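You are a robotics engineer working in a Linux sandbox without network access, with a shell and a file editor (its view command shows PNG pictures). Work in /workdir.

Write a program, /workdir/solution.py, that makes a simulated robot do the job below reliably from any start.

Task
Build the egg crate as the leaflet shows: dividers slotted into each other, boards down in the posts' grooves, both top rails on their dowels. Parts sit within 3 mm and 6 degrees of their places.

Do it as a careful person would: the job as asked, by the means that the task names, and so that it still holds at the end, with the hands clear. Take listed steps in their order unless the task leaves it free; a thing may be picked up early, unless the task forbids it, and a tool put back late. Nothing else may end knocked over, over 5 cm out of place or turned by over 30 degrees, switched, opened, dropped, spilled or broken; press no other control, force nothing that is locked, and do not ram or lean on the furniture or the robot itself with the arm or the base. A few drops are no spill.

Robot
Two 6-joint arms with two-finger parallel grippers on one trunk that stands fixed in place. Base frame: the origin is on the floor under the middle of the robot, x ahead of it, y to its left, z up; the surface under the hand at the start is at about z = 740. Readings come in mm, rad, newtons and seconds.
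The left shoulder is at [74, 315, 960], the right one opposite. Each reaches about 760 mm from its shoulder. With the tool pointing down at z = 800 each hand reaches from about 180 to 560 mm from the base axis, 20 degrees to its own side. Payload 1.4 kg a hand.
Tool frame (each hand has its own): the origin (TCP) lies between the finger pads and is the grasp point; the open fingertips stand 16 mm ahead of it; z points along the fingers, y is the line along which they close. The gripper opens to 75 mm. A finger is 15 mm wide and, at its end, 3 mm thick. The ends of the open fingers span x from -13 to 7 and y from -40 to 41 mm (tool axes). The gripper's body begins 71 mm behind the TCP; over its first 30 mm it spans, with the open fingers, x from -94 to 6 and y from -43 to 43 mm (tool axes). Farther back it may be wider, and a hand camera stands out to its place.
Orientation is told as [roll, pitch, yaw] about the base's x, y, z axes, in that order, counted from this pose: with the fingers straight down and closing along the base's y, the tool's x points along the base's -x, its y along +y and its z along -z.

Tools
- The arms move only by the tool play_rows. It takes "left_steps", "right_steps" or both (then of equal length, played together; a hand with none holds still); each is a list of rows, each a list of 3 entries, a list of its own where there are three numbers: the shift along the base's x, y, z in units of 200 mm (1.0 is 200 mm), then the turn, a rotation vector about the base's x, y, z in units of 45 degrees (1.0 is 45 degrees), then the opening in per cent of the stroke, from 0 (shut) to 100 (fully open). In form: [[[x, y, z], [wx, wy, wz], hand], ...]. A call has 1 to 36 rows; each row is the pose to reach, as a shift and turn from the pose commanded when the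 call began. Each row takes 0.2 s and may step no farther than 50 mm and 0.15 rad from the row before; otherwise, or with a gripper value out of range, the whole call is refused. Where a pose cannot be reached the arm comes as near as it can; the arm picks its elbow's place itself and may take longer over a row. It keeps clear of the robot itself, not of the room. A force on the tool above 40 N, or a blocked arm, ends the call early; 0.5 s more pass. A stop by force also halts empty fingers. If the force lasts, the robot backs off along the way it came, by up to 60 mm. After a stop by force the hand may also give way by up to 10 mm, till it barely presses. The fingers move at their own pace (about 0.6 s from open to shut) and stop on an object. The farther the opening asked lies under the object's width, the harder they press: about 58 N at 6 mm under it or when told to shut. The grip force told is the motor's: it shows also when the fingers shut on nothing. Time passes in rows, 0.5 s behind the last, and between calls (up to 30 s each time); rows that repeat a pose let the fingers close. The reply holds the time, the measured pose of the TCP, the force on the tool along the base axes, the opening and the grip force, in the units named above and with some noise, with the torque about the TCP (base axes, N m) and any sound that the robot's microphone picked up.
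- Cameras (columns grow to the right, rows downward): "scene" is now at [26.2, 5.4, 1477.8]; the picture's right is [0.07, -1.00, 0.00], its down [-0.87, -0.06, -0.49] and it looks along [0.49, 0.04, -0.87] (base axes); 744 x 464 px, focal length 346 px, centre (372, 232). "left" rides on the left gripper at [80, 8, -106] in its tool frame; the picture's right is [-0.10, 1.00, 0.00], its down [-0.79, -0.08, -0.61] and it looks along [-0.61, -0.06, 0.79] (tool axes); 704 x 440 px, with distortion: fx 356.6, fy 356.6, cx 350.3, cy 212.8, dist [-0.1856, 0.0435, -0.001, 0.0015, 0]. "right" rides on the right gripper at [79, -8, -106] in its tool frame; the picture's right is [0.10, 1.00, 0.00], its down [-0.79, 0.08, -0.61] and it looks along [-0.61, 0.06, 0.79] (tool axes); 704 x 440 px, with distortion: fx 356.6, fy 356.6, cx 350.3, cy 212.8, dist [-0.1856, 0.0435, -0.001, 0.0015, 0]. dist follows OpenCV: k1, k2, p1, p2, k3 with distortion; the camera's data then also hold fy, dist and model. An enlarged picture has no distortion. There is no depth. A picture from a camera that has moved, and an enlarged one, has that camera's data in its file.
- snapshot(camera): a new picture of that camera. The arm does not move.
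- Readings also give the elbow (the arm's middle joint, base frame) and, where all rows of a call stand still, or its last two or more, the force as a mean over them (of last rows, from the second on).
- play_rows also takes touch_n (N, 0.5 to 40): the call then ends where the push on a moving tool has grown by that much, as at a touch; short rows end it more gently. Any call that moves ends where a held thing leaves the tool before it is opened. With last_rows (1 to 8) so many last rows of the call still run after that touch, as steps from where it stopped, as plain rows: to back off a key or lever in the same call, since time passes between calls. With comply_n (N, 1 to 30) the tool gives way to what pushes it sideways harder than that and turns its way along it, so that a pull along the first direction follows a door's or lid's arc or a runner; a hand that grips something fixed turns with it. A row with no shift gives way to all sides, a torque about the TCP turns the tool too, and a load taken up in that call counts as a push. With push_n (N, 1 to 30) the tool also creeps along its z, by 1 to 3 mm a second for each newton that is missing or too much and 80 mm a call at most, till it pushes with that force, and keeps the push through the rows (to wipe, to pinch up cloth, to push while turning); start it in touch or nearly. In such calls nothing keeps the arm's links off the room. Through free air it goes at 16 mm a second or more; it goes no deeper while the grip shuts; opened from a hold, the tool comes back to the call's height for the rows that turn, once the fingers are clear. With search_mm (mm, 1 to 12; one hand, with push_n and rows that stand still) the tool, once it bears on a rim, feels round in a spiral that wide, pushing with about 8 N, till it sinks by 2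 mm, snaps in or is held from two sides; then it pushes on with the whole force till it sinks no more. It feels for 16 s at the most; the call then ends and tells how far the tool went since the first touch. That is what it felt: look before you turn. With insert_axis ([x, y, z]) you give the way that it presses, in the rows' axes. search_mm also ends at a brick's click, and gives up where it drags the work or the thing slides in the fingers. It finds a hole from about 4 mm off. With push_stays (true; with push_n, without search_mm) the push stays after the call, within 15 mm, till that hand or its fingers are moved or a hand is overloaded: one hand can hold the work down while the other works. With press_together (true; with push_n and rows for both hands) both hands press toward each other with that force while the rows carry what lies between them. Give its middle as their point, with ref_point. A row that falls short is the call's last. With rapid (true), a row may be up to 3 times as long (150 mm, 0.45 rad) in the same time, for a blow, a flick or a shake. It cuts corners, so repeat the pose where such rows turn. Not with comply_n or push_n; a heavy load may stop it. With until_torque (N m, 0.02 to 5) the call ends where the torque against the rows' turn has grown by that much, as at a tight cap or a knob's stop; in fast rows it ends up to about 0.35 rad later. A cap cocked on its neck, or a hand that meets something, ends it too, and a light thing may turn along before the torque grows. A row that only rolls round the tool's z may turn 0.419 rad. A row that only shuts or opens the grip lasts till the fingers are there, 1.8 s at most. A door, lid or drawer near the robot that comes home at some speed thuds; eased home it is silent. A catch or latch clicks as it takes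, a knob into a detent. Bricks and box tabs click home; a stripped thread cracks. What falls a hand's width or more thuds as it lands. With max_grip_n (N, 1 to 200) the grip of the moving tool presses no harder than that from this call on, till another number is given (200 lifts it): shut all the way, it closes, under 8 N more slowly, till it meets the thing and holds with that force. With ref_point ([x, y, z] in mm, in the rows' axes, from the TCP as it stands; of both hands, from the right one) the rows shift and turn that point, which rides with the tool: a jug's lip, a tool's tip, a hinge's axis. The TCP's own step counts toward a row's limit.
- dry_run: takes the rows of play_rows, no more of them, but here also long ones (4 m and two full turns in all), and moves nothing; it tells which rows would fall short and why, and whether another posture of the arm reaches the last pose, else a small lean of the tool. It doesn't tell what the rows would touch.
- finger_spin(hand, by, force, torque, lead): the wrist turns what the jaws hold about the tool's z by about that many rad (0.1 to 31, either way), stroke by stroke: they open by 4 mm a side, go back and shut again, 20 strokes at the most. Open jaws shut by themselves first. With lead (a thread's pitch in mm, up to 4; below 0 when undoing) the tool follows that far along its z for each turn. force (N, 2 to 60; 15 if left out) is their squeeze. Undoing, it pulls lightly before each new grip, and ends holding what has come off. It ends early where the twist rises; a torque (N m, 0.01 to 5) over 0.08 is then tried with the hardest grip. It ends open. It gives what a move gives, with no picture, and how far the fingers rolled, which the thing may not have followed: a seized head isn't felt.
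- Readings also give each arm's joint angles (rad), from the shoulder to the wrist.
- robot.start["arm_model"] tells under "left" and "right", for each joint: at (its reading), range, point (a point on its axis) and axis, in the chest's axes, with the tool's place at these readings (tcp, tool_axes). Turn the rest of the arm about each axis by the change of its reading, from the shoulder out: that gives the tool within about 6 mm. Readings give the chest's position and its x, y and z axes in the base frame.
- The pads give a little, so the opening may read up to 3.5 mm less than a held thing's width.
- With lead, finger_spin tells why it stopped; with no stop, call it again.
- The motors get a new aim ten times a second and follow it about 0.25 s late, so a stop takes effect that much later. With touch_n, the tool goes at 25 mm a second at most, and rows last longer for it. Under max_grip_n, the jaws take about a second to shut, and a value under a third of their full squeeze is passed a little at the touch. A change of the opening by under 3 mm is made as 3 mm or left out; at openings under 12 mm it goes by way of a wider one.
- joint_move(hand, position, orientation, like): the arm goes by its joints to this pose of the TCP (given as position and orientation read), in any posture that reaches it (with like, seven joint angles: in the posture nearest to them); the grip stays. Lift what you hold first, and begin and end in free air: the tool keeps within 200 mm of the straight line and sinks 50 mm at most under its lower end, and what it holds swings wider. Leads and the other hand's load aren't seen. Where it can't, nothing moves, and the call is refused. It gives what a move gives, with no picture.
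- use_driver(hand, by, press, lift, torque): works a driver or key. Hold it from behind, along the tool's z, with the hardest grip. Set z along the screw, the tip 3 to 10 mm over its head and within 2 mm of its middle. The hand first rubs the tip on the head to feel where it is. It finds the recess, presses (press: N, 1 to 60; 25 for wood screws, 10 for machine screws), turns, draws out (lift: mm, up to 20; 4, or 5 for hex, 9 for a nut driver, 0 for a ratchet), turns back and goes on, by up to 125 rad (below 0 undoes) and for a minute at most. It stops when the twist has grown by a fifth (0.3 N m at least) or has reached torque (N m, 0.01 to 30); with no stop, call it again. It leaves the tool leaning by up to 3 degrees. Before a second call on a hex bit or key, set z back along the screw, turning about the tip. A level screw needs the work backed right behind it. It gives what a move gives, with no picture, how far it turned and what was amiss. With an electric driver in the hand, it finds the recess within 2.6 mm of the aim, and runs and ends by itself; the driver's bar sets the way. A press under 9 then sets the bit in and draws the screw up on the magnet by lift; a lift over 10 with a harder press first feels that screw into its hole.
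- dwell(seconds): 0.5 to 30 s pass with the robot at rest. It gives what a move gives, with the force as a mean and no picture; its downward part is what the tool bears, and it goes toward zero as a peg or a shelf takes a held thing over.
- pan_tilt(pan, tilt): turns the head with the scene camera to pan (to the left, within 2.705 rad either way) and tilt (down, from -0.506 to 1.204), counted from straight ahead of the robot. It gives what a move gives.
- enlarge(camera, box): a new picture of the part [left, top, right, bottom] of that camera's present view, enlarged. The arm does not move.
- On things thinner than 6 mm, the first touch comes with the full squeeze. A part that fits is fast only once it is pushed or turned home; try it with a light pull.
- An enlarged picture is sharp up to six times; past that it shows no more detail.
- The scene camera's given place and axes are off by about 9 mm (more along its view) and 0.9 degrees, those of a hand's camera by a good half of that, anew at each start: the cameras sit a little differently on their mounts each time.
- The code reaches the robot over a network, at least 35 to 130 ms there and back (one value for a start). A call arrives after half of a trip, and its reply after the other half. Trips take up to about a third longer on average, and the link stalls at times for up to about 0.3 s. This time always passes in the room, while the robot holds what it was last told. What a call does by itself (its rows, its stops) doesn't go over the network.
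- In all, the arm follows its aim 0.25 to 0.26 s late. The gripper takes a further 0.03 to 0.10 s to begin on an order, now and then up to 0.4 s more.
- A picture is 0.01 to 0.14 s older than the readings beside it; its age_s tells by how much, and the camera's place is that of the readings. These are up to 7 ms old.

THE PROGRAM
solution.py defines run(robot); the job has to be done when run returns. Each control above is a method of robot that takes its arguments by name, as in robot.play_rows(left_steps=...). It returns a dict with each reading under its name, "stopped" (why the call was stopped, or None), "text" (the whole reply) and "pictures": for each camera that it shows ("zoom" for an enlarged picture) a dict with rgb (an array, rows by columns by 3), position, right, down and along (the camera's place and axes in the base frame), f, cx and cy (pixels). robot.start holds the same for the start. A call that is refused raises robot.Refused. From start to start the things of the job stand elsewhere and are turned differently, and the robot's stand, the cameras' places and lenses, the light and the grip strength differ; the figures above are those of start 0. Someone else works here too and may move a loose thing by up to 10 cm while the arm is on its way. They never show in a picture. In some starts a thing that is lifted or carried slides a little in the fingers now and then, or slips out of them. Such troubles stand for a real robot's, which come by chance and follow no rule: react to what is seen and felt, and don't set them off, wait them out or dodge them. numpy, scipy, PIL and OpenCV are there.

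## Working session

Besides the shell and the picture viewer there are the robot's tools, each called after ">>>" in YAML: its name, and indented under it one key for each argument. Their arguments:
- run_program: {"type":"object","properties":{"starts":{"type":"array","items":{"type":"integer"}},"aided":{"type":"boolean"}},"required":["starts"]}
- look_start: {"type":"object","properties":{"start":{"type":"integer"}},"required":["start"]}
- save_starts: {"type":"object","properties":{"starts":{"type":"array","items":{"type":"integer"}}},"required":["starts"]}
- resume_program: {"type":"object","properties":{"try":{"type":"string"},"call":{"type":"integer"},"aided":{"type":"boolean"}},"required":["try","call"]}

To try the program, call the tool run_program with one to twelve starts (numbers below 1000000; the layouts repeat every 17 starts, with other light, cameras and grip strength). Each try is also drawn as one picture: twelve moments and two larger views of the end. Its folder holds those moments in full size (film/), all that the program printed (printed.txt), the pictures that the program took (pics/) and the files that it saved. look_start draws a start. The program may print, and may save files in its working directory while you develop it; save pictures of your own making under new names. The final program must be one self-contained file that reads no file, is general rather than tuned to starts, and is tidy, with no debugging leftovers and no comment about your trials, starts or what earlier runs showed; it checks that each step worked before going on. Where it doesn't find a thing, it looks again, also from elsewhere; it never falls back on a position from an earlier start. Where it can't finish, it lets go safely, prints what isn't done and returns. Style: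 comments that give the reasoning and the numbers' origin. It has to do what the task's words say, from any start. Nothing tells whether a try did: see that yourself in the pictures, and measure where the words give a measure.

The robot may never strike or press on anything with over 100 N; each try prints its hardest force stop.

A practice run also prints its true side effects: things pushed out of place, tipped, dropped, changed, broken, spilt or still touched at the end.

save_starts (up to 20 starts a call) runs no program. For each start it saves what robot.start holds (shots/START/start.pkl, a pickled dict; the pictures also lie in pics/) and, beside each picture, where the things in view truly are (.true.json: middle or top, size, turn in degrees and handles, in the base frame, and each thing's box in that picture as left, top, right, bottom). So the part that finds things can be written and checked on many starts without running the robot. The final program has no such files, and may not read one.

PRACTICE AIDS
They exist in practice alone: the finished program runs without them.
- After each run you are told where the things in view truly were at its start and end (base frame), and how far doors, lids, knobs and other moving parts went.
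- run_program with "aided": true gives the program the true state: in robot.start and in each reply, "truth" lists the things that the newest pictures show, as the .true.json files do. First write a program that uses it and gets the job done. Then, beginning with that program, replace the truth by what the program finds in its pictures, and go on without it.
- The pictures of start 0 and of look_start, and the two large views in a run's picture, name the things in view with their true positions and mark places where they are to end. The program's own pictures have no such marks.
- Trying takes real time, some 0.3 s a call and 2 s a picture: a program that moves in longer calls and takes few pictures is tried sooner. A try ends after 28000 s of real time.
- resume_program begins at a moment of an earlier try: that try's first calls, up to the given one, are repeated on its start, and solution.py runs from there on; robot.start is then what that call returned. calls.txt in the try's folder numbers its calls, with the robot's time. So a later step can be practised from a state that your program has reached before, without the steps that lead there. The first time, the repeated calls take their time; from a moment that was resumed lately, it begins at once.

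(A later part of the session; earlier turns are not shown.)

```bash
cd /workdir && cat src/60_plan.py
```

```text
# ----------------------------------------------------------------------------
# Planning: grasps, the order of the parts, where the work should lie, and the arms' ways
# ----------------------------------------------------------------------------
NEVER = 1000.0  # the cost of what cannot be done
MARGIN = 7.0  # between each open finger and the part


def grasp_pose(point, depth, heading, tilt):
    """The tool with its lowest corner depth under a point, and the pads' ends about that point."""
    back = (TIP - 6) * np.sin(tilt) * np.array([np.cos(heading), np.sin(heading), 0])
    return tool_pose(point - back + EZ * (TIP * np.cos(tilt) + 7 * abs(np.sin(tilt)) - depth), heading, tilt)


class Grasps:
    """Tool poses in a thing's axes: hold is square to its faces, take may lean off them to reach farther."""

    def __init__(self, spots, depth, leans=(0,)):
        rows = []
        for point, axis, width, cost in spots:
            for heading in (axis, axis + np.pi):
                for tilt in (-15, -8, 0, 8, 15, 22, 29, 35, 40, 45, 50):
                    hold = grasp_pose(np.array(point, float), depth, heading, tilt * DEG)
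                    for lean in leans:
                        # The lean tips the thing over a lower edge, which leaves the low finger no deeper.
                        pivot = flat(*point[:2], 0, axis)
                        take = pivot @ pose(EZ * abs(np.sin(lean * DEG)) * (width / 2 + MARGIN),
                                            rot(EX * lean * DEG)) @ inv(pivot) @ hold
                        rows.append((hold, take, width, cost + (tilt / 40) ** 2 + abs(lean) ** 0.5))
        self.hold, self.take, self.width, self.cost = (np.array(column) for column in zip(*rows))
        self.depth = depth


def part_grasps(kind, offsets, depth, leans=(0,)):
    """Off the middle, the weight turns a part in the pads, and one end of it is less well guided."""
    return Grasps([((x, 0, kind.height), axis, kind.thickness, (x / 50) ** 2)
                   for x in offsets for axis in ((0, QUARTER) if kind is POST else (0,))], depth, leans)


# The offsets keep the fingers off the slots and the dividers that cross. The ribs let a board lean by 5 degrees.
GRASPS = {LONG: part_grasps(LONG, (-26, 26), 22),
          CROSS: part_grasps(CROSS, (-7, 0, 7), 18, (0, -3, 3)),
          POST: part_grasps(POST, (0,), 26),
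          SIDE: part_grasps(SIDE, (-26, 0, 26), 19),
          END: part_grasps(END, (-13, 0, 13), 20, (0, -3, 3)),
          RAIL: part_grasps(RAIL, (-55, -28, 0, 28, 55), 10.5, (0, -7, 7, -14, 14)),
          # The floor is dragged by a pair of clips, a stand by an empty pair of ribs.
          FLOOR: Grasps([((a * CLIP_X, b * CLIP_Y, CLIP_HEIGHT), axis, width, cost)
                         for a, b in SIGNS for axis, width, cost in ((0, 14, 0), (QUARTER, 24, 0.5))], 7.5)}
GRASPS.update({rack: Grasps([((x, T[1, 3], 22), 0, kind.thickness + 17.4, (x / 30) ** 2 + abs(T[1, 3]) / 80)
                             for kind, T in rack.stock for x in (-30, 0, 30)], 11) for rack in RACKS[:2]})
# How far above its place a part first meets what guides it.
ENTRY = {LONG: CLIP_HEIGHT, CROSS: DIVIDER_HEIGHT, POST: TENON, SIDE: POST_HEIGHT + DOWEL, END: POST_HEIGHT + DOWEL,
         RAIL: DOWEL}
# Half the distance between the two points at which a part meets its guides, and what it meets there.
SPAN = {LONG: CLIP_X, CROSS: CLIP_Y, POST: 7, SIDE: SIDE.half, END: END.half, RAIL: POST_Y}
MATES = {LONG: FLOOR, CROSS: LONG, POST: FLOOR, SIDE: POST, END: POST, RAIL: POST}


class Gate:
    """A rim that a part passes at a height over its place; slack is how far off it may be, along and across.

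    With end 1 or -1 only that end passes it, and the part dips by so much towards its end 1."""

    def __init__(self, kind, height, slack, end=0, dip=0.0, along=0.0):
        self.height, self.slack = height, slack
        self.ends = [(end + 1) // 2] if end else [0, 1]
        self.pose = pose((along, 0, height + end * dip), rot(EY * dip / SPAN[kind]))


def gates(kind, first):
    """The gates of a kind of part from the top down, the floor's face last. The chamfers take about 1.5 mm."""
    if kind in (SIDE, END):
        # The dowels leave 2 mm at either end, the grooves 0.5 mm without a chamfer that way. So one corner
        # goes in first, well inside its groove, and then lies against its post while the other follows.
        return [Gate(kind, POST_HEIGHT + DOWEL, (0.8, 1)), Gate(kind, POST_HEIGHT, (0.8, 0.5), 1, 3.25, -1.5),
                Gate(kind, POST_HEIGHT, (0.8, 0.6), -1, 3.25, 1), Gate(kind, 0, None)]
    if kind is CROSS:
        # Two dividers meet at their edges, and again where the edges reach the slots' ends. Until they
        # are tied, the long ones lean by up to 10 degrees, each its own way: they are caught one by one.
        level = DIVIDER_HEIGHT - SLOT_DEPTH
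        slots = [Gate(kind, level, (0.6, 1), end, 3.75 * first) for end in ((1, -1) if first else (0,))]
        return [Gate(kind, DIVIDER_HEIGHT, (0.9, 0.5)), *slots, Gate(kind, 0, (1.5, 0.6))]
    if kind is LONG:
        return [Gate(kind, CLIP_HEIGHT, (1.5, 0.5)), Gate(kind, 0, (1, 3))]
    return [Gate(kind, ENTRY[kind], (0.45, 0.45)), Gate(kind, 0, None)]


def turns(kind):
    """The ways round that a part may go into a place."""
    return [np.eye(4)] if kind is POST else [np.eye(4), flat(0, 0, 0, np.pi)]


def reach_cost(arm, tools, rise):
    """Grows as a joint nears its limit, at the tool poses or that much above them, and on the other arm's side."""
    room = np.minimum(*(headroom(joints_for(arm.shoulder, shifted(tools, EZ * z)) - arm.errors[:6]) for z in (0, rise)))
    across = np.maximum(-arm.side * tools[..., 1, 3] / 90 - 1, 0)
    return np.where(room > 2 * DEG, 2 * np.maximum(1 - room / (25 * DEG), 0) ** 2 + across ** 2, NEVER)


def gap_cost(gap):
    return np.where(gap > 2, 3 * np.maximum(1 - gap / 12, 0) ** 2, NEVER)


def hand_gaps(tools, widths, bodies, which=None):
    """The open gripper's clearance from bodies at each tool pose (at those in which only)."""
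    gaps = np.full(len(tools), 30.0)
    for width in set(widths):
        some = (widths == width) & (True if which is None else which)
        if some.any():
            gaps[some] = clearance(carried(tools[some], gripper_balls(width + 2 * MARGIN)), bodies, table=TABLE - 20)
    return gaps


def slide_path(start, goal, timing=1.0):
    """Poses from start to goal on the table; the turn comes early for a timing under 1 and late for one over it."""
    turn = wrap(yaw_of(goal) - yaw_of(start))
    return np.array([flat(*(start[:3, 3] + s * (goal - start)[:3, 3]), yaw_of(start) + turn * s ** timing)
                     for s in np.linspace(0, 1, 13)])


def footprint(thing, family):
    """The outlines of a thing and of all that rides on it, in its own axes."""
    return np.vstack([carried(inv(thing.world) @ part.world, outline_balls(part, 20)) for part in family])


class Move:
    """Which arm takes which part, by which of its kind's grasps, to which place on the floor."""

    def __init__(self, arm, part, grasp, place):
        self.arm, self.part, self.grasp, self.place = arm, part, grasp, place


class Planner(Bench):
    def loose(self, kind):
        return [t for t in self.things if t.kind is kind and t.place is None]

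    def vacant(self, kind):
        taken = [t.place[:3, 3] for t in self.things if t.kind is kind and t.place is not None]
        return [place for place in kind.places if not any(np.allclose(place[:3, 3], p) for p in taken)]

    # -- parts
    def next_move(self, kind):
        """The first move of the cheapest order for all parts of a kind; None if none of them is in reach."""
        grasps, parts, places = GRASPS[kind], self.loose(kind), self.vacant(kind)
        ghosts = [Frame(place, kind.shape, self.floor) for place in places]
        others = [t for t in self.things if t not in parts] + [self.trunk]

        def costs(tools, rise, own, peers):
            """By arm and grasp for the reach and the room at the last tools; by peer, should it stand there."""
            reach = np.array([reach_cost(arm, tools, rise).max(0) for arm in self.arms])
            gaps = [hand_gaps(tools[-1], grasps.width, bodies, reach.min(0) < NEVER)
                    for bodies in [others] + [[peer] * (peer is not own) for peer in peers]]
            return reach + gap_cost(gaps[0]), gap_cost(np.array(gaps[1:]))

        way = np.array([gate.pose for gate in gates(kind, len(places) == len(kind.places))])[:, None]
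        picks = [costs(part.world @ grasps.take[None], 20, part, parts) for part in parts]
        puts = [[costs(ghost.world @ turn @ way @ grasps.hold, 8, ghost, ghosts) for turn in turns(kind)]
                for ghost in ghosts]

        @cache
        def cheapest(waiting, empty):
            options = [(NEVER * len(empty), None)]
            filled = [j for j in range(len(places)) if j not in empty]
            # The middle cross divider goes first: it ties the long ones together with the least leverage.
            for j in empty[:1] if kind is CROSS else empty:
                for i in waiting:
                    pick = grasps.cost + picks[i][0] + picks[i][1][list(waiting)].max(0)
                    rest = cheapest(tuple(k for k in waiting if k != i), tuple(k for k in empty if k != j))[0]
                    for turn, (put, blocked) in zip(turns(kind), puts[j]):
                        total = pick + put + blocked[filled].max(0, initial=0)
                        a, g = np.unravel_index(total.argmin(), total.shape)
                        if total[a, g] < NEVER:
                            options.append((total[a, g] + rest, Move(self.arms[a], parts[i], g, places[j] @ turn)))
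            return min(options, key=lambda option: option[0])

        return cheapest(tuple(range(len(parts))), tuple(range(len(places))))[1]

    def build_cost(self, floors):
        """What the rest of the job would cost in reach with the floor at each of these poses."""
        # The fingers need about 25 mm between the crate and the trunk.
        nearest = carried(floors, outline_balls(self.floor, 1e3))[..., 0].min(1)
        total, built = gap_cost(nearest - self.trunk.shape.boxes[0, 1, 0] - 25), [Frame(np.eye(4), FLOOR.shape)]
        for kind in LEAFLET:
            grasps, parts, places = GRASPS[kind], self.loose(kind), self.vacant(kind)
            square = np.flatnonzero(np.abs(grasps.take - grasps.hold).max((1, 2)) < 1e-6)
            hold, width = grasps.hold[square], grasps.width[square]
            table = np.full((len(parts), len(places), len(floors)), NEVER)
            for arm in self.arms:
                picks = np.array([reach_cost(arm, part.world @ hold, 20) for part in parts]).reshape(-1, len(hold))
                # A part that is out of reach will be brought to the nearer arm.
                for pick, part in zip(picks, parts):
                    if pick.min() >= NEVER and part.world[1, 3] * arm.side > 0:
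                        pick[:] = 0
                for j, place in enumerate(places if (picks < NEVER).any() else []):
                    for turn in turns(kind):
                        cost = picks + grasps.cost[square] + gap_cost(hand_gaps(shifted(place @ turn @ hold, EZ * FLOOR_TOP), width, [
                            Frame(shifted(b.world, EZ * FLOOR_TOP), b.shape) for b in built]))
                        some = np.flatnonzero(cost.min(0) < NEVER)
                        put = reach_cost(arm, floors[:, None] @ (place @ turn @ hold[some]), ENTRY[kind] + 10)
                        table[:, j] = np.minimum(table[:, j], (cost[:, None, some] + put).min(2, initial=NEVER))
            total = total + np.min([sum((table[i, j] for j, i in enumerate(order)), np.zeros(len(floors)))
                                    for order in permutations(range(len(parts)), len(places))], 0)
            built += [Frame(place, kind.shape) for place in kind.places]
        return total

    # -- sliding the floor or a stand
    def room_for(self, thing, poses):
        """The gap that a thing at each pose leaves to the table's edge and to all that cannot be lifted away."""
        balls = carried(poses, footprint(thing, self.family(thing)))
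        fixed = [t for t in self.strangers(thing) if t.parent is not None or t.kind not in LEAFLET]
        base = balls[:, balls[0, :, 2] < TABLE + 2, :3]
        return np.minimum(clearance(balls, fixed, table=0, enough=50), on_grid(self.open_table, base).min(1) + 5)

    def handle(self, thing, path):
        """The arm and the grasp that can follow the longest start of a path, and how many poses that is."""
        grasps, options = GRASPS[thing.kind], []
        tools = path[:, None] @ grasps.hold
        riders = [t for t in self.family(thing) if t is not thing]
        own = grasps.cost + gap_cost(hand_gaps(tools[0], grasps.width, riders))
        around = [t for t in self.strangers(thing) if t.parent is not None or t.kind not in LEAFLET] + [self.trunk]
        for arm in self.arms:
            cost = np.maximum.accumulate(reach_cost(arm, tools, 12) + own)
            for k in range(0, len(path), 2):
                cost[k:] += gap_cost(hand_gaps(tools[k], grasps.width, around, cost[k] < NEVER) - 5) / 3
            count = (cost < NEVER / 3).sum(0)
            best = (cost[count - 1, np.arange(len(count))] - 1.5 * count + NEVER * (count == 0)).argmin()
            options.append((count[best], -cost[count[best] - 1, best], arm, best))
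        count, _, arm, grasp = max(options, key=lambda option: option[:2])
        return arm, grasp, count

    def best_slide(self, thing, goals, worth):
        """The free path to the goal that is best by worth(goals), by its room and by the length of the way."""
        start = thing.world
        goals = np.concatenate([[start], goals])
        room = self.room_for(thing, goals)
        least = min(12, room[0] - 3)
        goals, room = goals[room > least], room[room > least]
        way = (np.linalg.norm((goals - start)[:, :2, 3], axis=1) / 150
               + np.abs(wrap(np.arctan2(goals[:, 1, 0], goals[:, 0, 0]) - yaw_of(start))) / (60 * DEG))
        cost = worth(goals) + 3 * np.maximum(1 - room / 45, 0) ** 2 + way + 2 * (way > 1e-6)
        for k in np.argsort(cost)[:300]:
            if cost[k] >= NEVER:
                break
            if k == 0:
                return goals[:1]
            for timing in (1, 2.5, 0.4):
                path = slide_path(start, goals[k], timing)
                if self.room_for(thing, path).min() > least and self.handle(thing, path)[2] > 4:
                    return path
        raise Halt(f"there is no room to bring the {thing.name} within reach")

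    def floor_slide(self):
        """Both arms have to reach all round the crate, which they do only between them and near the robot."""
        yaw = yaw_of(self.floor.world)
        goals = np.array([flat(x, y, FLOOR_TOP, yaw + wrap(a * DEG - yaw, np.pi)) for x in range(300, 521, 20)
                          for y in range(-80, 141, 20) for a in range(-105, 16, 15)])
        return self.best_slide(self.floor, goals, self.build_cost)

    def stand_slide(self, stand):
        grasps = [(inv(stand.world) @ t.world @ GRASPS[t.kind].hold, GRASPS[t.kind].cost)
                  for t in self.family(stand) if t is not stand]
        arm = self.left if stand.world[1, 3] > 0 else self.right
        goals = np.array([shifted(stand.world @ flat(0, 0, 0, a * DEG), (x, y, 0)) for x in range(-200, 1, 20)
                          for y in range(-120, 121, 20) for a in (-30, -15, 0, 15, 30)])
        return self.best_slide(stand, goals, lambda poses: sum(
            (reach_cost(arm, poses[:, None] @ tools, 30) + 4 * cost).min(1) for tools, cost in grasps))

    def in_the_way(self, thing, path):
        swept = carried(path, footprint(thing, self.family(thing)))
        return [t for t in self.strangers(thing) if t.parent is None and t.kind in LEAFLET
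                and clearance(swept, [t], table=0).min() < 18]

    def lay_aside(self, part, swept):
        """A move for a rail to a spot clear of the swept poses of a frame; its place is in the room."""
        grasps, around = GRASPS[part.kind], self.strangers(part) + [self.trunk]
        spots = np.array([flat(x, y, TABLE, a * DEG) for x in range(200, 541, 20) for y in range(-600, 601, 30)
                          for a in range(0, 360, 15)])
        balls = carried(spots, outline_balls(part, 30))
        edge = on_grid(self.open_table, balls[..., :3]).min(1)
        spots, balls = spots[edge > 20], balls[edge > 20]
        room = clearance(balls, around + swept, table=0, enough=70)
        # Out to the side it is in no one's way later; too far out the arm no longer reaches it.
        worth = 3 * (1 - room / 70) ** 2 + 1.5 * (1 - np.minimum(edge[edge > 20] / 60, 1)) + np.where(room > 25, 0, NEVER)
        worth += np.linalg.norm((spots - part.world)[:, :2, 3], axis=1) / 400 - np.abs(spots[:, 1, 3]) / 300
        options = []
        for arm in self.arms:
            tools = part.world @ grasps.take
            pick = grasps.cost + reach_cost(arm, tools, 20)
            pick += gap_cost(hand_gaps(tools, grasps.width, around, pick < NEVER))
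            for g in np.argsort(pick)[:6]:
                total = pick[g] + worth + reach_cost(arm, spots @ grasps.hold[g], 40)
                for k in np.argsort(total)[:5]:
                    tool = (spots[k] @ grasps.hold[g])[None]
                    gap = hand_gaps(tool, grasps.width[[g]], around)[0]
                    options.append((total[k] + gap_cost(gap - 8), Move(arm, part, g, spots[k])))
        cost, move = min(options, key=lambda option: option[0])
        if cost > NEVER / 2:
            raise Halt(f"there is no room to lay the {part.name} aside")
        return move

    # -- the arms' ways
    def body_balls(self, arm, q):
        frames = arm.links(q)
        hand = [gripper_balls(round(arm.width))]
        if arm.held:
            hand.append(carried(arm.held.local, outline_balls(arm.held)))
        return np.concatenate([carried(frames[6], np.vstack(hand)), arm_balls(frames)], -2)

    def gaps(self, arm, path):
        """The clearance of an arm, with what it holds, from everything else at each set of joint angles."""
        balls = self.body_balls(arm, path)
        other = arm.partner
        mine, its = balls[:, balls[0, :, 3] > 0], self.body_balls(other, other.q)
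        its = its[its[:, 3] > 0]
        apart = np.linalg.norm(mine[:, :, None, :3] - its[:, :3], axis=3) - mine[:, :, None, 3] - its[:, 3]
        return np.minimum(clearance(balls, self.strangers(arm.hand) + [self.trunk]), apart.min((1, 2)))

    def route(self, arm, goal):
        """Three legs of joint angles: straight up, over everything at the lowest level that will do, straight down."""
        ends = [(q, arm.links(q)[-1]) for q in (arm.q, goal)]
        options = []
        for level in range(780, 1061, 20):
            ladders = [np.vstack([q] + [drawn_in(arm.solve(shifted(T, EZ * z)))
                                        for z in np.arange(level - T[2, 3], 5, -20)[::-1]]) for q, T in ends]
            start, end = ladders[0][-1], ladders[1][-1]
            over = np.linspace(start, end, int(np.abs(end - start).max() / (3 * DEG)) + 3)
            short = 25 - self.gaps(arm, over).min()
            for ladder in ladders:
                gaps = self.gaps(arm, ladder)
                short = max(short, 3 * (min(gaps[0], 8) - 2 - gaps.min()))
            options.append((short, [ladders[0][1:], over[1:], ladders[1][-2::-1] if len(ladders[1]) > 1 else []]))
            if short <= 0:
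                break
        short, legs = min(options, key=lambda option: option[0])
        if short > 15:
            raise Halt(f"the {arm.name} arm has no free way")
        return [leg for leg in legs if len(leg)]

    def lookout(self, arm):
        """Joint angles at which the idle hand's camera sees the crate from the side, out of the other's way.

        The fingers leave only the top of its picture clear, which looks nearly along the tool."""
        options = []
        for azimuth in (90, 100, 110, 120):
            for distance in (290, 330):
                away = arm.side * azimuth * DEG
                place = self.floor.world[:3, 3] + distance * np.array([np.cos(away), np.sin(away), 0]) + EZ * 250
                tool = tool_pose(place, away + np.pi, 46 * DEG)
                q = arm.solve(tool)
                gap = clearance(self.body_balls(arm, q), self.strangers(arm.hand) + [self.trunk])
                options.append((reach_cost(arm, tool, 0) + gap_cost(gap - 15) - azimuth / 100 - distance / 200, q))
        return min(options, key=lambda option: option[0])[1]
```

```bash
cd /workdir && cat src/10_geometry.py src/20_parts.py src/35_finding.py
```

```text
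from functools import cache
from itertools import permutations

import cv2
import numpy as np
from scipy.linalg import block_diag
from scipy.spatial.transform import Rotation

# ----------------------------------------------------------------------------
# Poses: 4 x 4 matrices, millimetres and radians
# ----------------------------------------------------------------------------
DEG = np.pi / 180
EX, EY, EZ = np.eye(3)


def unit(v):
    v = np.asarray(v, float)
    return v / np.maximum(np.linalg.norm(v, axis=-1, keepdims=True), 1e-12)


def rot(vector):
    return cv2.Rodrigues(np.asarray(vector, float))[0]


def rotvec(R):
    return Rotation.from_matrix(R).as_rotvec()


def pose(p=(0, 0, 0), R=None):
    T = np.eye(4)
    T[:3, 3] = p
    if R is not None:
        T[:3, :3] = R
    return T


def flat(x, y, z, yaw=0.0):
    return pose((x, y, z), rot((0, 0, yaw)))


def yaw_of(T):
    return np.arctan2(T[1, 0], T[0, 0])


def wrap(angle, period=2 * np.pi):
    return (angle + period / 2) % period - period / 2


def inv(T):
    return pose(-T[:3, :3].T @ T[:3, 3], T[:3, :3].T)


def apply(T, points):
    return np.asarray(points, float) @ T[:3, :3].T + T[:3, 3]


def shifted(T, by):
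    """Poses of any array shape, shifted in their parent's axes."""
    return T + pose(by, np.zeros((3, 3))) * [[1], [1], [1], [0]]


def nudge(T, twist):
    """T moved by (shift, turn), both in its own axes."""
    return T @ pose(twist[:3], rot(twist[3:]))


def twist_between(A, B):
    """The nudge that takes A to B."""
    D = inv(A) @ B
    return np.r_[D[:3, 3], rotvec(D[:3, :3])]


def blend(A, B, share):
    return nudge(A, share * twist_between(A, B))


def spread(shift, turn_deg):
    """Six figures of a pose, from mm along and degrees about its three axes."""
    return np.r_[np.ones(3) * shift, np.ones(3) * np.asarray(turn_deg) * DEG]


def doubt(shift, turn_deg, about=np.eye(4)):
    """The covariance of a pose, from its standard deviations in a frame that rides on it."""
    p, R = about[:3, 3], about[:3, :3]
    carry = np.block([[R, np.cross(p, R.T).T], [np.zeros((3, 3)), R]])
    return carry @ np.diag(spread(shift, turn_deg) ** 2) @ carry.T


def sliding(shift, turn_deg):
    """The covariance of a thing that can only slide and turn on the table."""
    return doubt((shift, shift, 0.01), (0.001, 0.001, turn_deg))


# ----------------------------------------------------------------------------
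# Shapes: edges for the cameras, boxes for hiding and for collisions
# ----------------------------------------------------------------------------
class Shape:
    """Each edge is (start, end, normal of one face, normal of the other, round)."""

    def __init__(self):
        self.edges, self.boxes = [], np.zeros((0, 2, 3))
        self._samples = None

    def solid(self, lo, hi):
        self.boxes = np.concatenate([self.boxes, [[np.minimum(lo, hi), np.maximum(lo, hi)]]])
        return self

    def prism(self, outline, axis, lo, hi, hole=False, smooth=False, rims=(0, 1), sides=True):
        """An outline (in the two other axes, in their order) drawn out along an axis."""
        pts = np.insert(np.asarray(outline, float), axis, 0, axis=1)
        up, nxt = np.eye(3)[axis], np.roll(pts, -1, axis=0)
        sense = np.sign(np.cross(pts, nxt).sum(0) @ up) * (-1 if hole else 1)
        normals = unit(np.cross(nxt - pts, up)) * sense
        for a, b, n, before in zip(pts, nxt, normals, np.roll(normals, 1, axis=0)):
            for end in rims:
                lift = up * (lo, hi)[end]
                self.edges.append((a + lift, b + lift, n, up * (2 * end - 1), False))
            if sides:
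                self.edges.append((a + up * lo, a + up * hi, n, before, smooth))
        return self

    def block(self, lo, hi, **options):
        outline = [(lo[0], lo[1]), (hi[0], lo[1]), (hi[0], hi[1]), (lo[0], hi[1])]
        return self.prism(outline, 2, lo[2], hi[2], **options).solid(lo, hi)

    @property
    def samples(self):
        """Points about 1.5 mm apart: place, direction, two normals, round, rank on the edge."""
        if self._samples is None:
            rows = []
            for a, b, n1, n2, smooth in self.edges:
                length = np.linalg.norm(b - a)
                count = max(1, int(length / 1.5))
                for i in range(count):
                    place = a + (b - a) * (i + 0.5) / count
                    rows.append(np.r_[place, (b - a) / length, n1, n2, smooth, i - count // 2])
            self._samples = np.array(rows).reshape(-1, 14)
        return self._samples


def circle(x, y, radius, corners=16):
    angle = np.arange(corners) * 2 * np.pi / corners
    return np.c_[x + radius * np.cos(angle), y + radius * np.sin(angle)]


def square(x, y, half):
    return np.array([(-1, -1), (1, -1), (1, 1), (-1, 1)]) * half + (x, y)


class Frame:
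    """A pose, in the room or on a parent frame, and the shape that rides on it."""

    def __init__(self, local, shape=None, parent=None, name=""):
        self.local, self.shape, self.parent, self.name = local, shape, parent, name

    @property
    def world(self):
        return self.local if self.parent is None else self.parent.world @ self.local

    def rides_on(self, other):
        return self is other or (self.parent is not None and self.parent.rides_on(other))

    def attach(self, parent):
        world = self.world
        self.parent = parent
        self.local = world if parent is None else inv(parent.world) @ world


# ----------------------------------------------------------------------------
# The kit. All sizes were measured in enlarged pictures; the order and the places are the leaflet's.
# Boards, dividers and rails have their origin in the middle of the lower edge, x along, z up.
# ----------------------------------------------------------------------------
TABLE = 740.0
FLOOR_TOP = TABLE + 18
POST_X, POST_Y, POST_HEIGHT, TENON, DOWEL = 105.0, 79.0, 70.0, 14.0, 13.0
CLIP_X, CLIP_Y, CLIP_HEIGHT = 78.0, 26.0, 10.0
SLOT_X, SLOT_DEPTH, DIVIDER_HEIGHT, BOARD_HEIGHT = 52.0, 26.0, 50.0, 68.0
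SIGNS = [(1, 1), (-1, 1), (-1, -1), (1, -1)]


def floor_shape():
    """Origin in the middle of the top face; four sockets and four pairs of chamfered clips."""
    shape = Shape().block((-125, -99, -18), (125, 99, 0), rims=(1,))
    cheek = np.array([(2.4, 0), (7, 0), (7, CLIP_HEIGHT), (3.9, CLIP_HEIGHT), (2.4, 7)])
    for a, b in SIGNS:
        shape.prism(square(a * POST_X, b * POST_Y, 7.4), 2, -15, 0, hole=True, rims=(1,), sides=False)
        x, y = a * CLIP_X, b * CLIP_Y
        for c in (-1, 1):
            shape.prism(cheek * (c, 1) + (y, 0), 0, x - 12, x + 12)
            shape.solid((x - 12, y + c * 2.4, 0), (x + 12, y + c * 7, 7))
            shape.solid((x - 12, y + c * 3.9, 0), (x + 12, y + c * 7, CLIP_HEIGHT))
    return shape


def divider_shape(half, slots, open_up):
    """The slots are 4.8 wide, with mouths chamfered by 1.5 over 3.5."""
    def level(below_mouth):
        return DIVIDER_HEIGHT - below_mouth if open_up else below_mouth

    notch = [(-3.9, 0), (-2.4, 3.5), (-2.4, SLOT_DEPTH), (2.4, SLOT_DEPTH), (2.4, 3.5), (3.9, 0)]
    outline = [(half, DIVIDER_HEIGHT), (-half, DIVIDER_HEIGHT), (-half, 0)]
    outline += [(x + dx, depth) for x in slots for dx, depth in notch] + [(half, 0)]
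    shape = Shape().prism([(x, level(depth)) for x, depth in outline], 1, -2, 2)
    shape.solid((-half, -2, level(DIVIDER_HEIGHT)), (half, 2, level(SLOT_DEPTH)))
    teeth = [-half] + [x + dx for x in slots for dx in (-2.4, 2.4)] + [half]
    for a, b in zip(teeth[::2], teeth[1::2]):
        shape.solid((a, -2, 0), (b, 2, DIVIDER_HEIGHT))
    return shape


def post_shape():
    """Origin in the middle of the shoulder; the grooves, 6 deep, are in the +x and +y faces."""
    def section(g):
        return [(-12, -12), (12, -12), (12, -g), (6, -g), (6, g), (12, g),
                (12, 12), (g, 12), (g, 6), (-g, 6), (-g, 12), (-12, 12)]

    top = POST_HEIGHT
    shape = Shape().prism(section(3.4), 2, 0, top - 3, rims=(0,))
    shape.prism(section(4.6), 2, 0, top, rims=(1,), sides=False)
    for lo, hi in [((-12, -12), (6, 6)), ((-12, -12), (12, -3.4)), ((-12, -12), (-3.4, 12)), ((3.4, 3.4), (12, 12))]:
        shape.solid((*lo, 0), (*hi, top))
    shape.prism(circle(0, 0, 4.5, 24), 2, top, top + DOWEL - 1.4, smooth=True, rims=())
    shape.prism(circle(0, 0, 3.1), 2, top, top + DOWEL, rims=(1,), sides=False)
    shape.solid((-3.6, -3.6, top), (3.6, 3.6, top + DOWEL - 1))
    shape.prism(square(0, 0, 7), 2, 3 - TENON, 0, rims=())
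    return shape.solid((-7, -7, -TENON), (7, 7, 0))


def rail_shape():
    shape = Shape().block((-94, -12, 0), (94, 12, 14))
    for y in (-POST_Y, POST_Y):
        shape.prism(circle(y, 0, 4.9), 2, 0, 14, hole=True, sides=False)
    return shape


class Kind:
    """A kind of part: its shape, its colour, its main box and its places on the floor."""

    def __init__(self, name, shape, colour, length, thickness, height, places):
        self.name, self.shape, self.colour, self.places = name, shape, colour, places
        self.half, self.thickness, self.height = length / 2, thickness, height
        self.stock = []


def board_shape(length):
    return Shape().block((-length / 2, -3, 0), (length / 2, 3, BOARD_HEIGHT))


QUARTER = np.pi / 2
FLOOR = Kind("floor", floor_shape(), "pale", 250, 198, 0, [])
LONG = Kind("long divider", divider_shape(100, (-SLOT_X, 0, SLOT_X), True), "wood", 200, 4, DIVIDER_HEIGHT,
            [flat(0, y, 0) for y in (-CLIP_Y, CLIP_Y)])
CROSS = Kind("cross divider", divider_shape(74, (-CLIP_Y, CLIP_Y), False), "wood", 148, 4, DIVIDER_HEIGHT,
             [flat(x, 0, 0, QUARTER) for x in (0, -SLOT_X, SLOT_X)])
# Each post turns its grooves towards its two neighbours.
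POST = Kind("post", post_shape(), "brown", 24, 24, POST_HEIGHT,
            [flat(a * POST_X, b * POST_Y, 0, (i + 2) * QUARTER) for i, (a, b) in enumerate(SIGNS)])
SIDE = Kind("side board", board_shape(197), "red", 197, 6, BOARD_HEIGHT, [flat(0, y, 0) for y in (-POST_Y, POST_Y)])
END = Kind("end board", board_shape(145), "red", 145, 6, BOARD_HEIGHT,
           [flat(x, 0, 0, QUARTER) for x in (-POST_X, POST_X)])
RAIL = Kind("top rail", rail_shape(), "orange", 188, 24, 14,
            [flat(x, 0, POST_HEIGHT, QUARTER) for x in (-POST_X, POST_X)])
LEAFLET = [LONG, CROSS, POST, SIDE, END, RAIL]


class Thing(Frame):
    """A part or a rack. A part rides on its rack, on the hand that holds it or on the floor."""

    def __init__(self, kind, local, parent=None):
        super().__init__(local, kind.shape, parent, kind.name)
        self.kind, self.place = kind, None
        self.restless = False  # whether it may jump by more than a fit can follow
        self.doubt = self.wander = sliding(1.5, 0.5)  # now, and what comes on top by the next look


class Rack:
    """A kind of rack: its shape and what stands in it, as (kind, pose in the rack)."""

    def __init__(self, name, shape, stock):
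        self.name, self.shape, self.stock, self.colour = name, shape, stock, None


def stand(name, kinds):
    """A plate of 8 with a pair of ribs every 38, which leaves a board 0.7 of play a side."""
    half = 19 * len(kinds)
    shape, stock = Shape().block((-60, -half, 0), (60, half, 8), rims=(1,)), []
    for i, kind in enumerate(kinds):
        y, gap = 38 * i + 19 - half, kind.thickness / 2 + 0.7
        for side in (-1, 1):
            near, far = sorted((y + side * gap, y + side * (gap + 8)))
            shape.block((-50, near, 8), (50, far, 22), rims=(1,))
        stock.append((kind, flat(0, y, 8)))
    return Rack(name, shape, stock)


RACKS = [stand("short stand", [LONG, LONG, SIDE, SIDE]),
         stand("long stand", [CROSS, CROSS, CROSS, END, END]),
         Rack("post block", Shape().block((-115, -28, 0), (115, 28, 16), rims=(1,)),
              [(POST, flat(58 * i - 87, 0, 16, -QUARTER * (1 + i % 2))) for i in range(4)])]
# ----------------------------------------------------------------------------
# Finding things anywhere on the table: colour proposes, edges decide
# ----------------------------------------------------------------------------
# Mean and spread of log(red/green), log(blue/green) and log(green), each less the table's own
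# figure, which takes out the light and the camera's cast.
COLOURS = {"table": ((0.0, 0.0, -0.1), (0.05, 0.12, 0.45)),
           "pale": ((0.22, 0.08, 0.45), (0.05, 0.08, 0.17)),
           "wood": ((0.31, -0.12, 0.2), (0.09, 0.22, 0.35)),
           "orange": ((0.48, -0.12, 0.03), (0.1, 0.2, 0.22)),
           "brown": ((0.8, -0.95, -0.95), (0.18, 0.38, 0.5)),
           "red": ((1.2, -0.2, -1.0), (0.36, 0.32, 0.6)),
           "dark": ((0.35, 0.05, -1.6), (0.25, 0.3, 0.6))}
CELL = 5.0
GRID_X, GRID_Y = np.arange(60, 900, CELL), np.arange(-800, 800, CELL)  # all that the arms can reach


def grid_points(z):
    x, y = np.meshgrid(GRID_X, GRID_Y, indexing="ij")
    return np.stack([x, y, np.full_like(x, z)], -1)


def on_grid(chart, points):
    i = np.clip(((points[..., 0] - GRID_X[0]) / CELL).round().astype(int), 0, len(GRID_X) - 1)
    j = np.clip(((points[..., 1] - GRID_Y[0]) / CELL).round().astype(int), 0, len(GRID_Y) - 1)
    return chart[i, j]


class Survey:
    """The colours in a wide picture, laid out on level grids."""

    def __init__(self, view):
        self.view, self.levels = view, {}
        log = np.log(cv2.GaussianBlur(view.rgb.astype(np.float32), (0, 0), 0.7) + 6)
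        tint = np.dstack([log[..., 0] - log[..., 1], log[..., 2] - log[..., 1], log[..., 1]])
        # The green table is the least red thing ahead of the robot, and most of what is there.
        ahead = grid_points(TABLE)[(GRID_X > 300) & (GRID_X < 700)][:, np.abs(GRID_Y) < 480].reshape(-1, 3)
        sample = view.read(tint, view.project(ahead))
        greenness = -2 * sample[:, 0] - sample[:, 1]
        tint -= np.median(sample[greenness > np.quantile(greenness, 0.6)], 0)
        odds = {name: (1 + (((tint - mean) / sd) ** 2).sum(2) / 8) ** -5 / np.prod(sd) ** 0.5
                for name, (mean, sd) in COLOURS.items()}
        total = sum(odds.values()) + 0.02
        share = {name: (value / total).astype(np.float32) for name, value in odds.items()}
        # Pale, wood and orange shade into each other with the light, and any colour beats the table's.
        alike = {"pale": share["wood"], "wood": share["pale"], "orange": share["wood"] + share["brown"]}
        self.shares = {name: 0.75 * (share[name] + 0.5 * alike.get(name, 0)) + 0.25 * (1 - share["table"])
                       for name in COLOURS}
        self.shares["table"] = share["table"]
        green = cv2.morphologyEx((self.level("table", TABLE) > 0.5).astype(np.uint8), cv2.MORPH_OPEN, np.ones((3, 3)))
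        # The kit may cut the table's face into several patches.
        _, labels, stats, _ = cv2.connectedComponentsWithStats(green)
        areas = np.r_[0, stats[1:, cv2.CC_STAT_AREA]]
        patches = (areas > areas.max() / 12)[labels].astype(np.uint8)
        self.top = cv2.fillConvexPoly(np.zeros_like(green), cv2.convexHull(cv2.findNonZero(patches)), 1)
        self.bright = (tint[..., 2] > 0.05) * (1 - share["table"])

    def level(self, colour, z):
        if (colour, z) not in self.levels:
            uv = self.view.project(grid_points(z))
            self.levels[colour, z] = self.view.read(self.shares[colour], uv) * self.view.inside(uv, 0)
        return self.levels[colour, z]

    def open_table(self, things):
        """How far each cell is from the table's edge and from what isn't kit and too bright for a shadow."""
        points = grid_points(TABLE + 0.5)
        kit = hidden(self.view.camera.world[:3, 3], points.reshape(-1, 3), things, inset=-12).reshape(self.top.shape)
        foreign = (self.view.read(self.bright, self.view.project(points)) > 0.5) & ~kit
        foreign = cv2.morphologyEx(foreign.astype(np.uint8), cv2.MORPH_OPEN, np.ones((5, 5)))
        foreign = cv2.morphologyEx(foreign, cv2.MORPH_CLOSE, np.ones((15, 15)))
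        return cv2.distanceTransform(self.top & (1 - foreign), cv2.DIST_L2, 3) * CELL

    def proposals(self, thing, family, known, count):
        """Poses, slid and turned from the thing's own, at which the family's colours fit best."""
        base = flat(*thing.world[:2, 3], 0)
        taken = {}
        probes = []
        for part in family:
            if part.kind.colour:
                for (x, y, z), weight in colour_probes(part.kind, inv(base) @ part.world):
                    z = 4 * round(z / 4)
                    if z not in taken:
                        points = grid_points(z).reshape(-1, 3)
                        taken[z] = hidden(self.view.camera.world[:3, 3], points, known).reshape(self.top.shape)
                    chart = np.where(taken[z], np.float32(0.25), self.level(part.kind.colour, z))
                    probes.append((x, y, weight * np.pad(chart, 40)))
        yaws = np.arange(0, 360, 5) * DEG
        scores = np.zeros((len(yaws), *self.top.shape), np.float32)
        for score, yaw in zip(scores, yaws):
            for x, y, chart in probes:
                i = 40 + round((x * np.cos(yaw) - y * np.sin(yaw)) / CELL)
                j = 40 + round((x * np.sin(yaw) + y * np.cos(yaw)) / CELL)
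                score += chart[i:i + len(GRID_X), j:j + len(GRID_Y)]
        scores *= self.top
        found = []
        for _ in range(count):
            k, i, j = np.unravel_index(scores.argmax(), scores.shape)
            found.append((flat(GRID_X[i], GRID_Y[j], 0, yaws[k]) @ inv(base) @ thing.world, scores[k, i, j]))
            same = np.abs(wrap(yaws - yaws[k], np.pi)) < 17 * DEG
            scores[same, max(i - 4, 0):i + 5, max(j - 4, 0):j + 5] = 0
        return found


def colour_probes(kind, T):
    """Points that show a part's colour (weights that sum to 1) and points just beside it that don't."""
    size = np.array([2 * kind.half, kind.thickness, kind.height or 8])
    middle = np.array([0, 0, kind.height / 2])
    up = np.abs(T[2, :3]).argmax()
    steps = [((np.arange(n) + 0.5) / n - 0.5) * extent for extent in size for n in [int(np.clip(extent / 22, 1, 7))]]
    # Only the upper part of an upright board shows behind its neighbour.
    depths = [7, 22, 37] if kind is POST and up == 2 else [min(7, size[up] / 2)]
    steps[up] = np.sign(T[2, up]) * (size[up] / 2 - np.array(depths))
    inner = np.stack(np.meshgrid(*steps), -1).reshape(-1, 3)
    outer = []
    for axis in range(3):
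        if axis != up and size[axis] > 20:
            for side in (-1, 1):
                beside = list(steps)
                beside[axis] = [side * (size[axis] / 2 + 12)]
                outer.append(np.stack(np.meshgrid(*beside), -1).reshape(-1, 3))
    return ([(p, 1 / len(inner)) for p in apply(T, inner + middle)]
            + [(p, -0.8 / len(outer) / len(edge)) for edge in outer for p in apply(T, edge + middle)])


def search(survey, thing, family, known, rng, count=4):
    """Puts a thing, with its family, where it fits the pictures best. Tells the share of its edges seen there."""
    results = []
    for proposal, score in survey.proposals(thing, family, known, count):
        if results and score < 0.6 * results[0][3]:
            break
        thing.local = proposal
        loose = doubt((7, 7, 0.01), (0.001, 0.001, 3.5), about=pose(R=proposal[:3, :3].T))
        hunt([survey.view], family, known + family, thing, loose, rng, tries=600)
        marks, _ = fit([survey.view], family, known + family, {thing: loose}, widths=(2, 1))
        results.append((merit(marks, thing), support(marks, thing)[1], thing.local, score))
    _, share, thing.local, _ = max(results, key=lambda result: result[0])
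    return share
```

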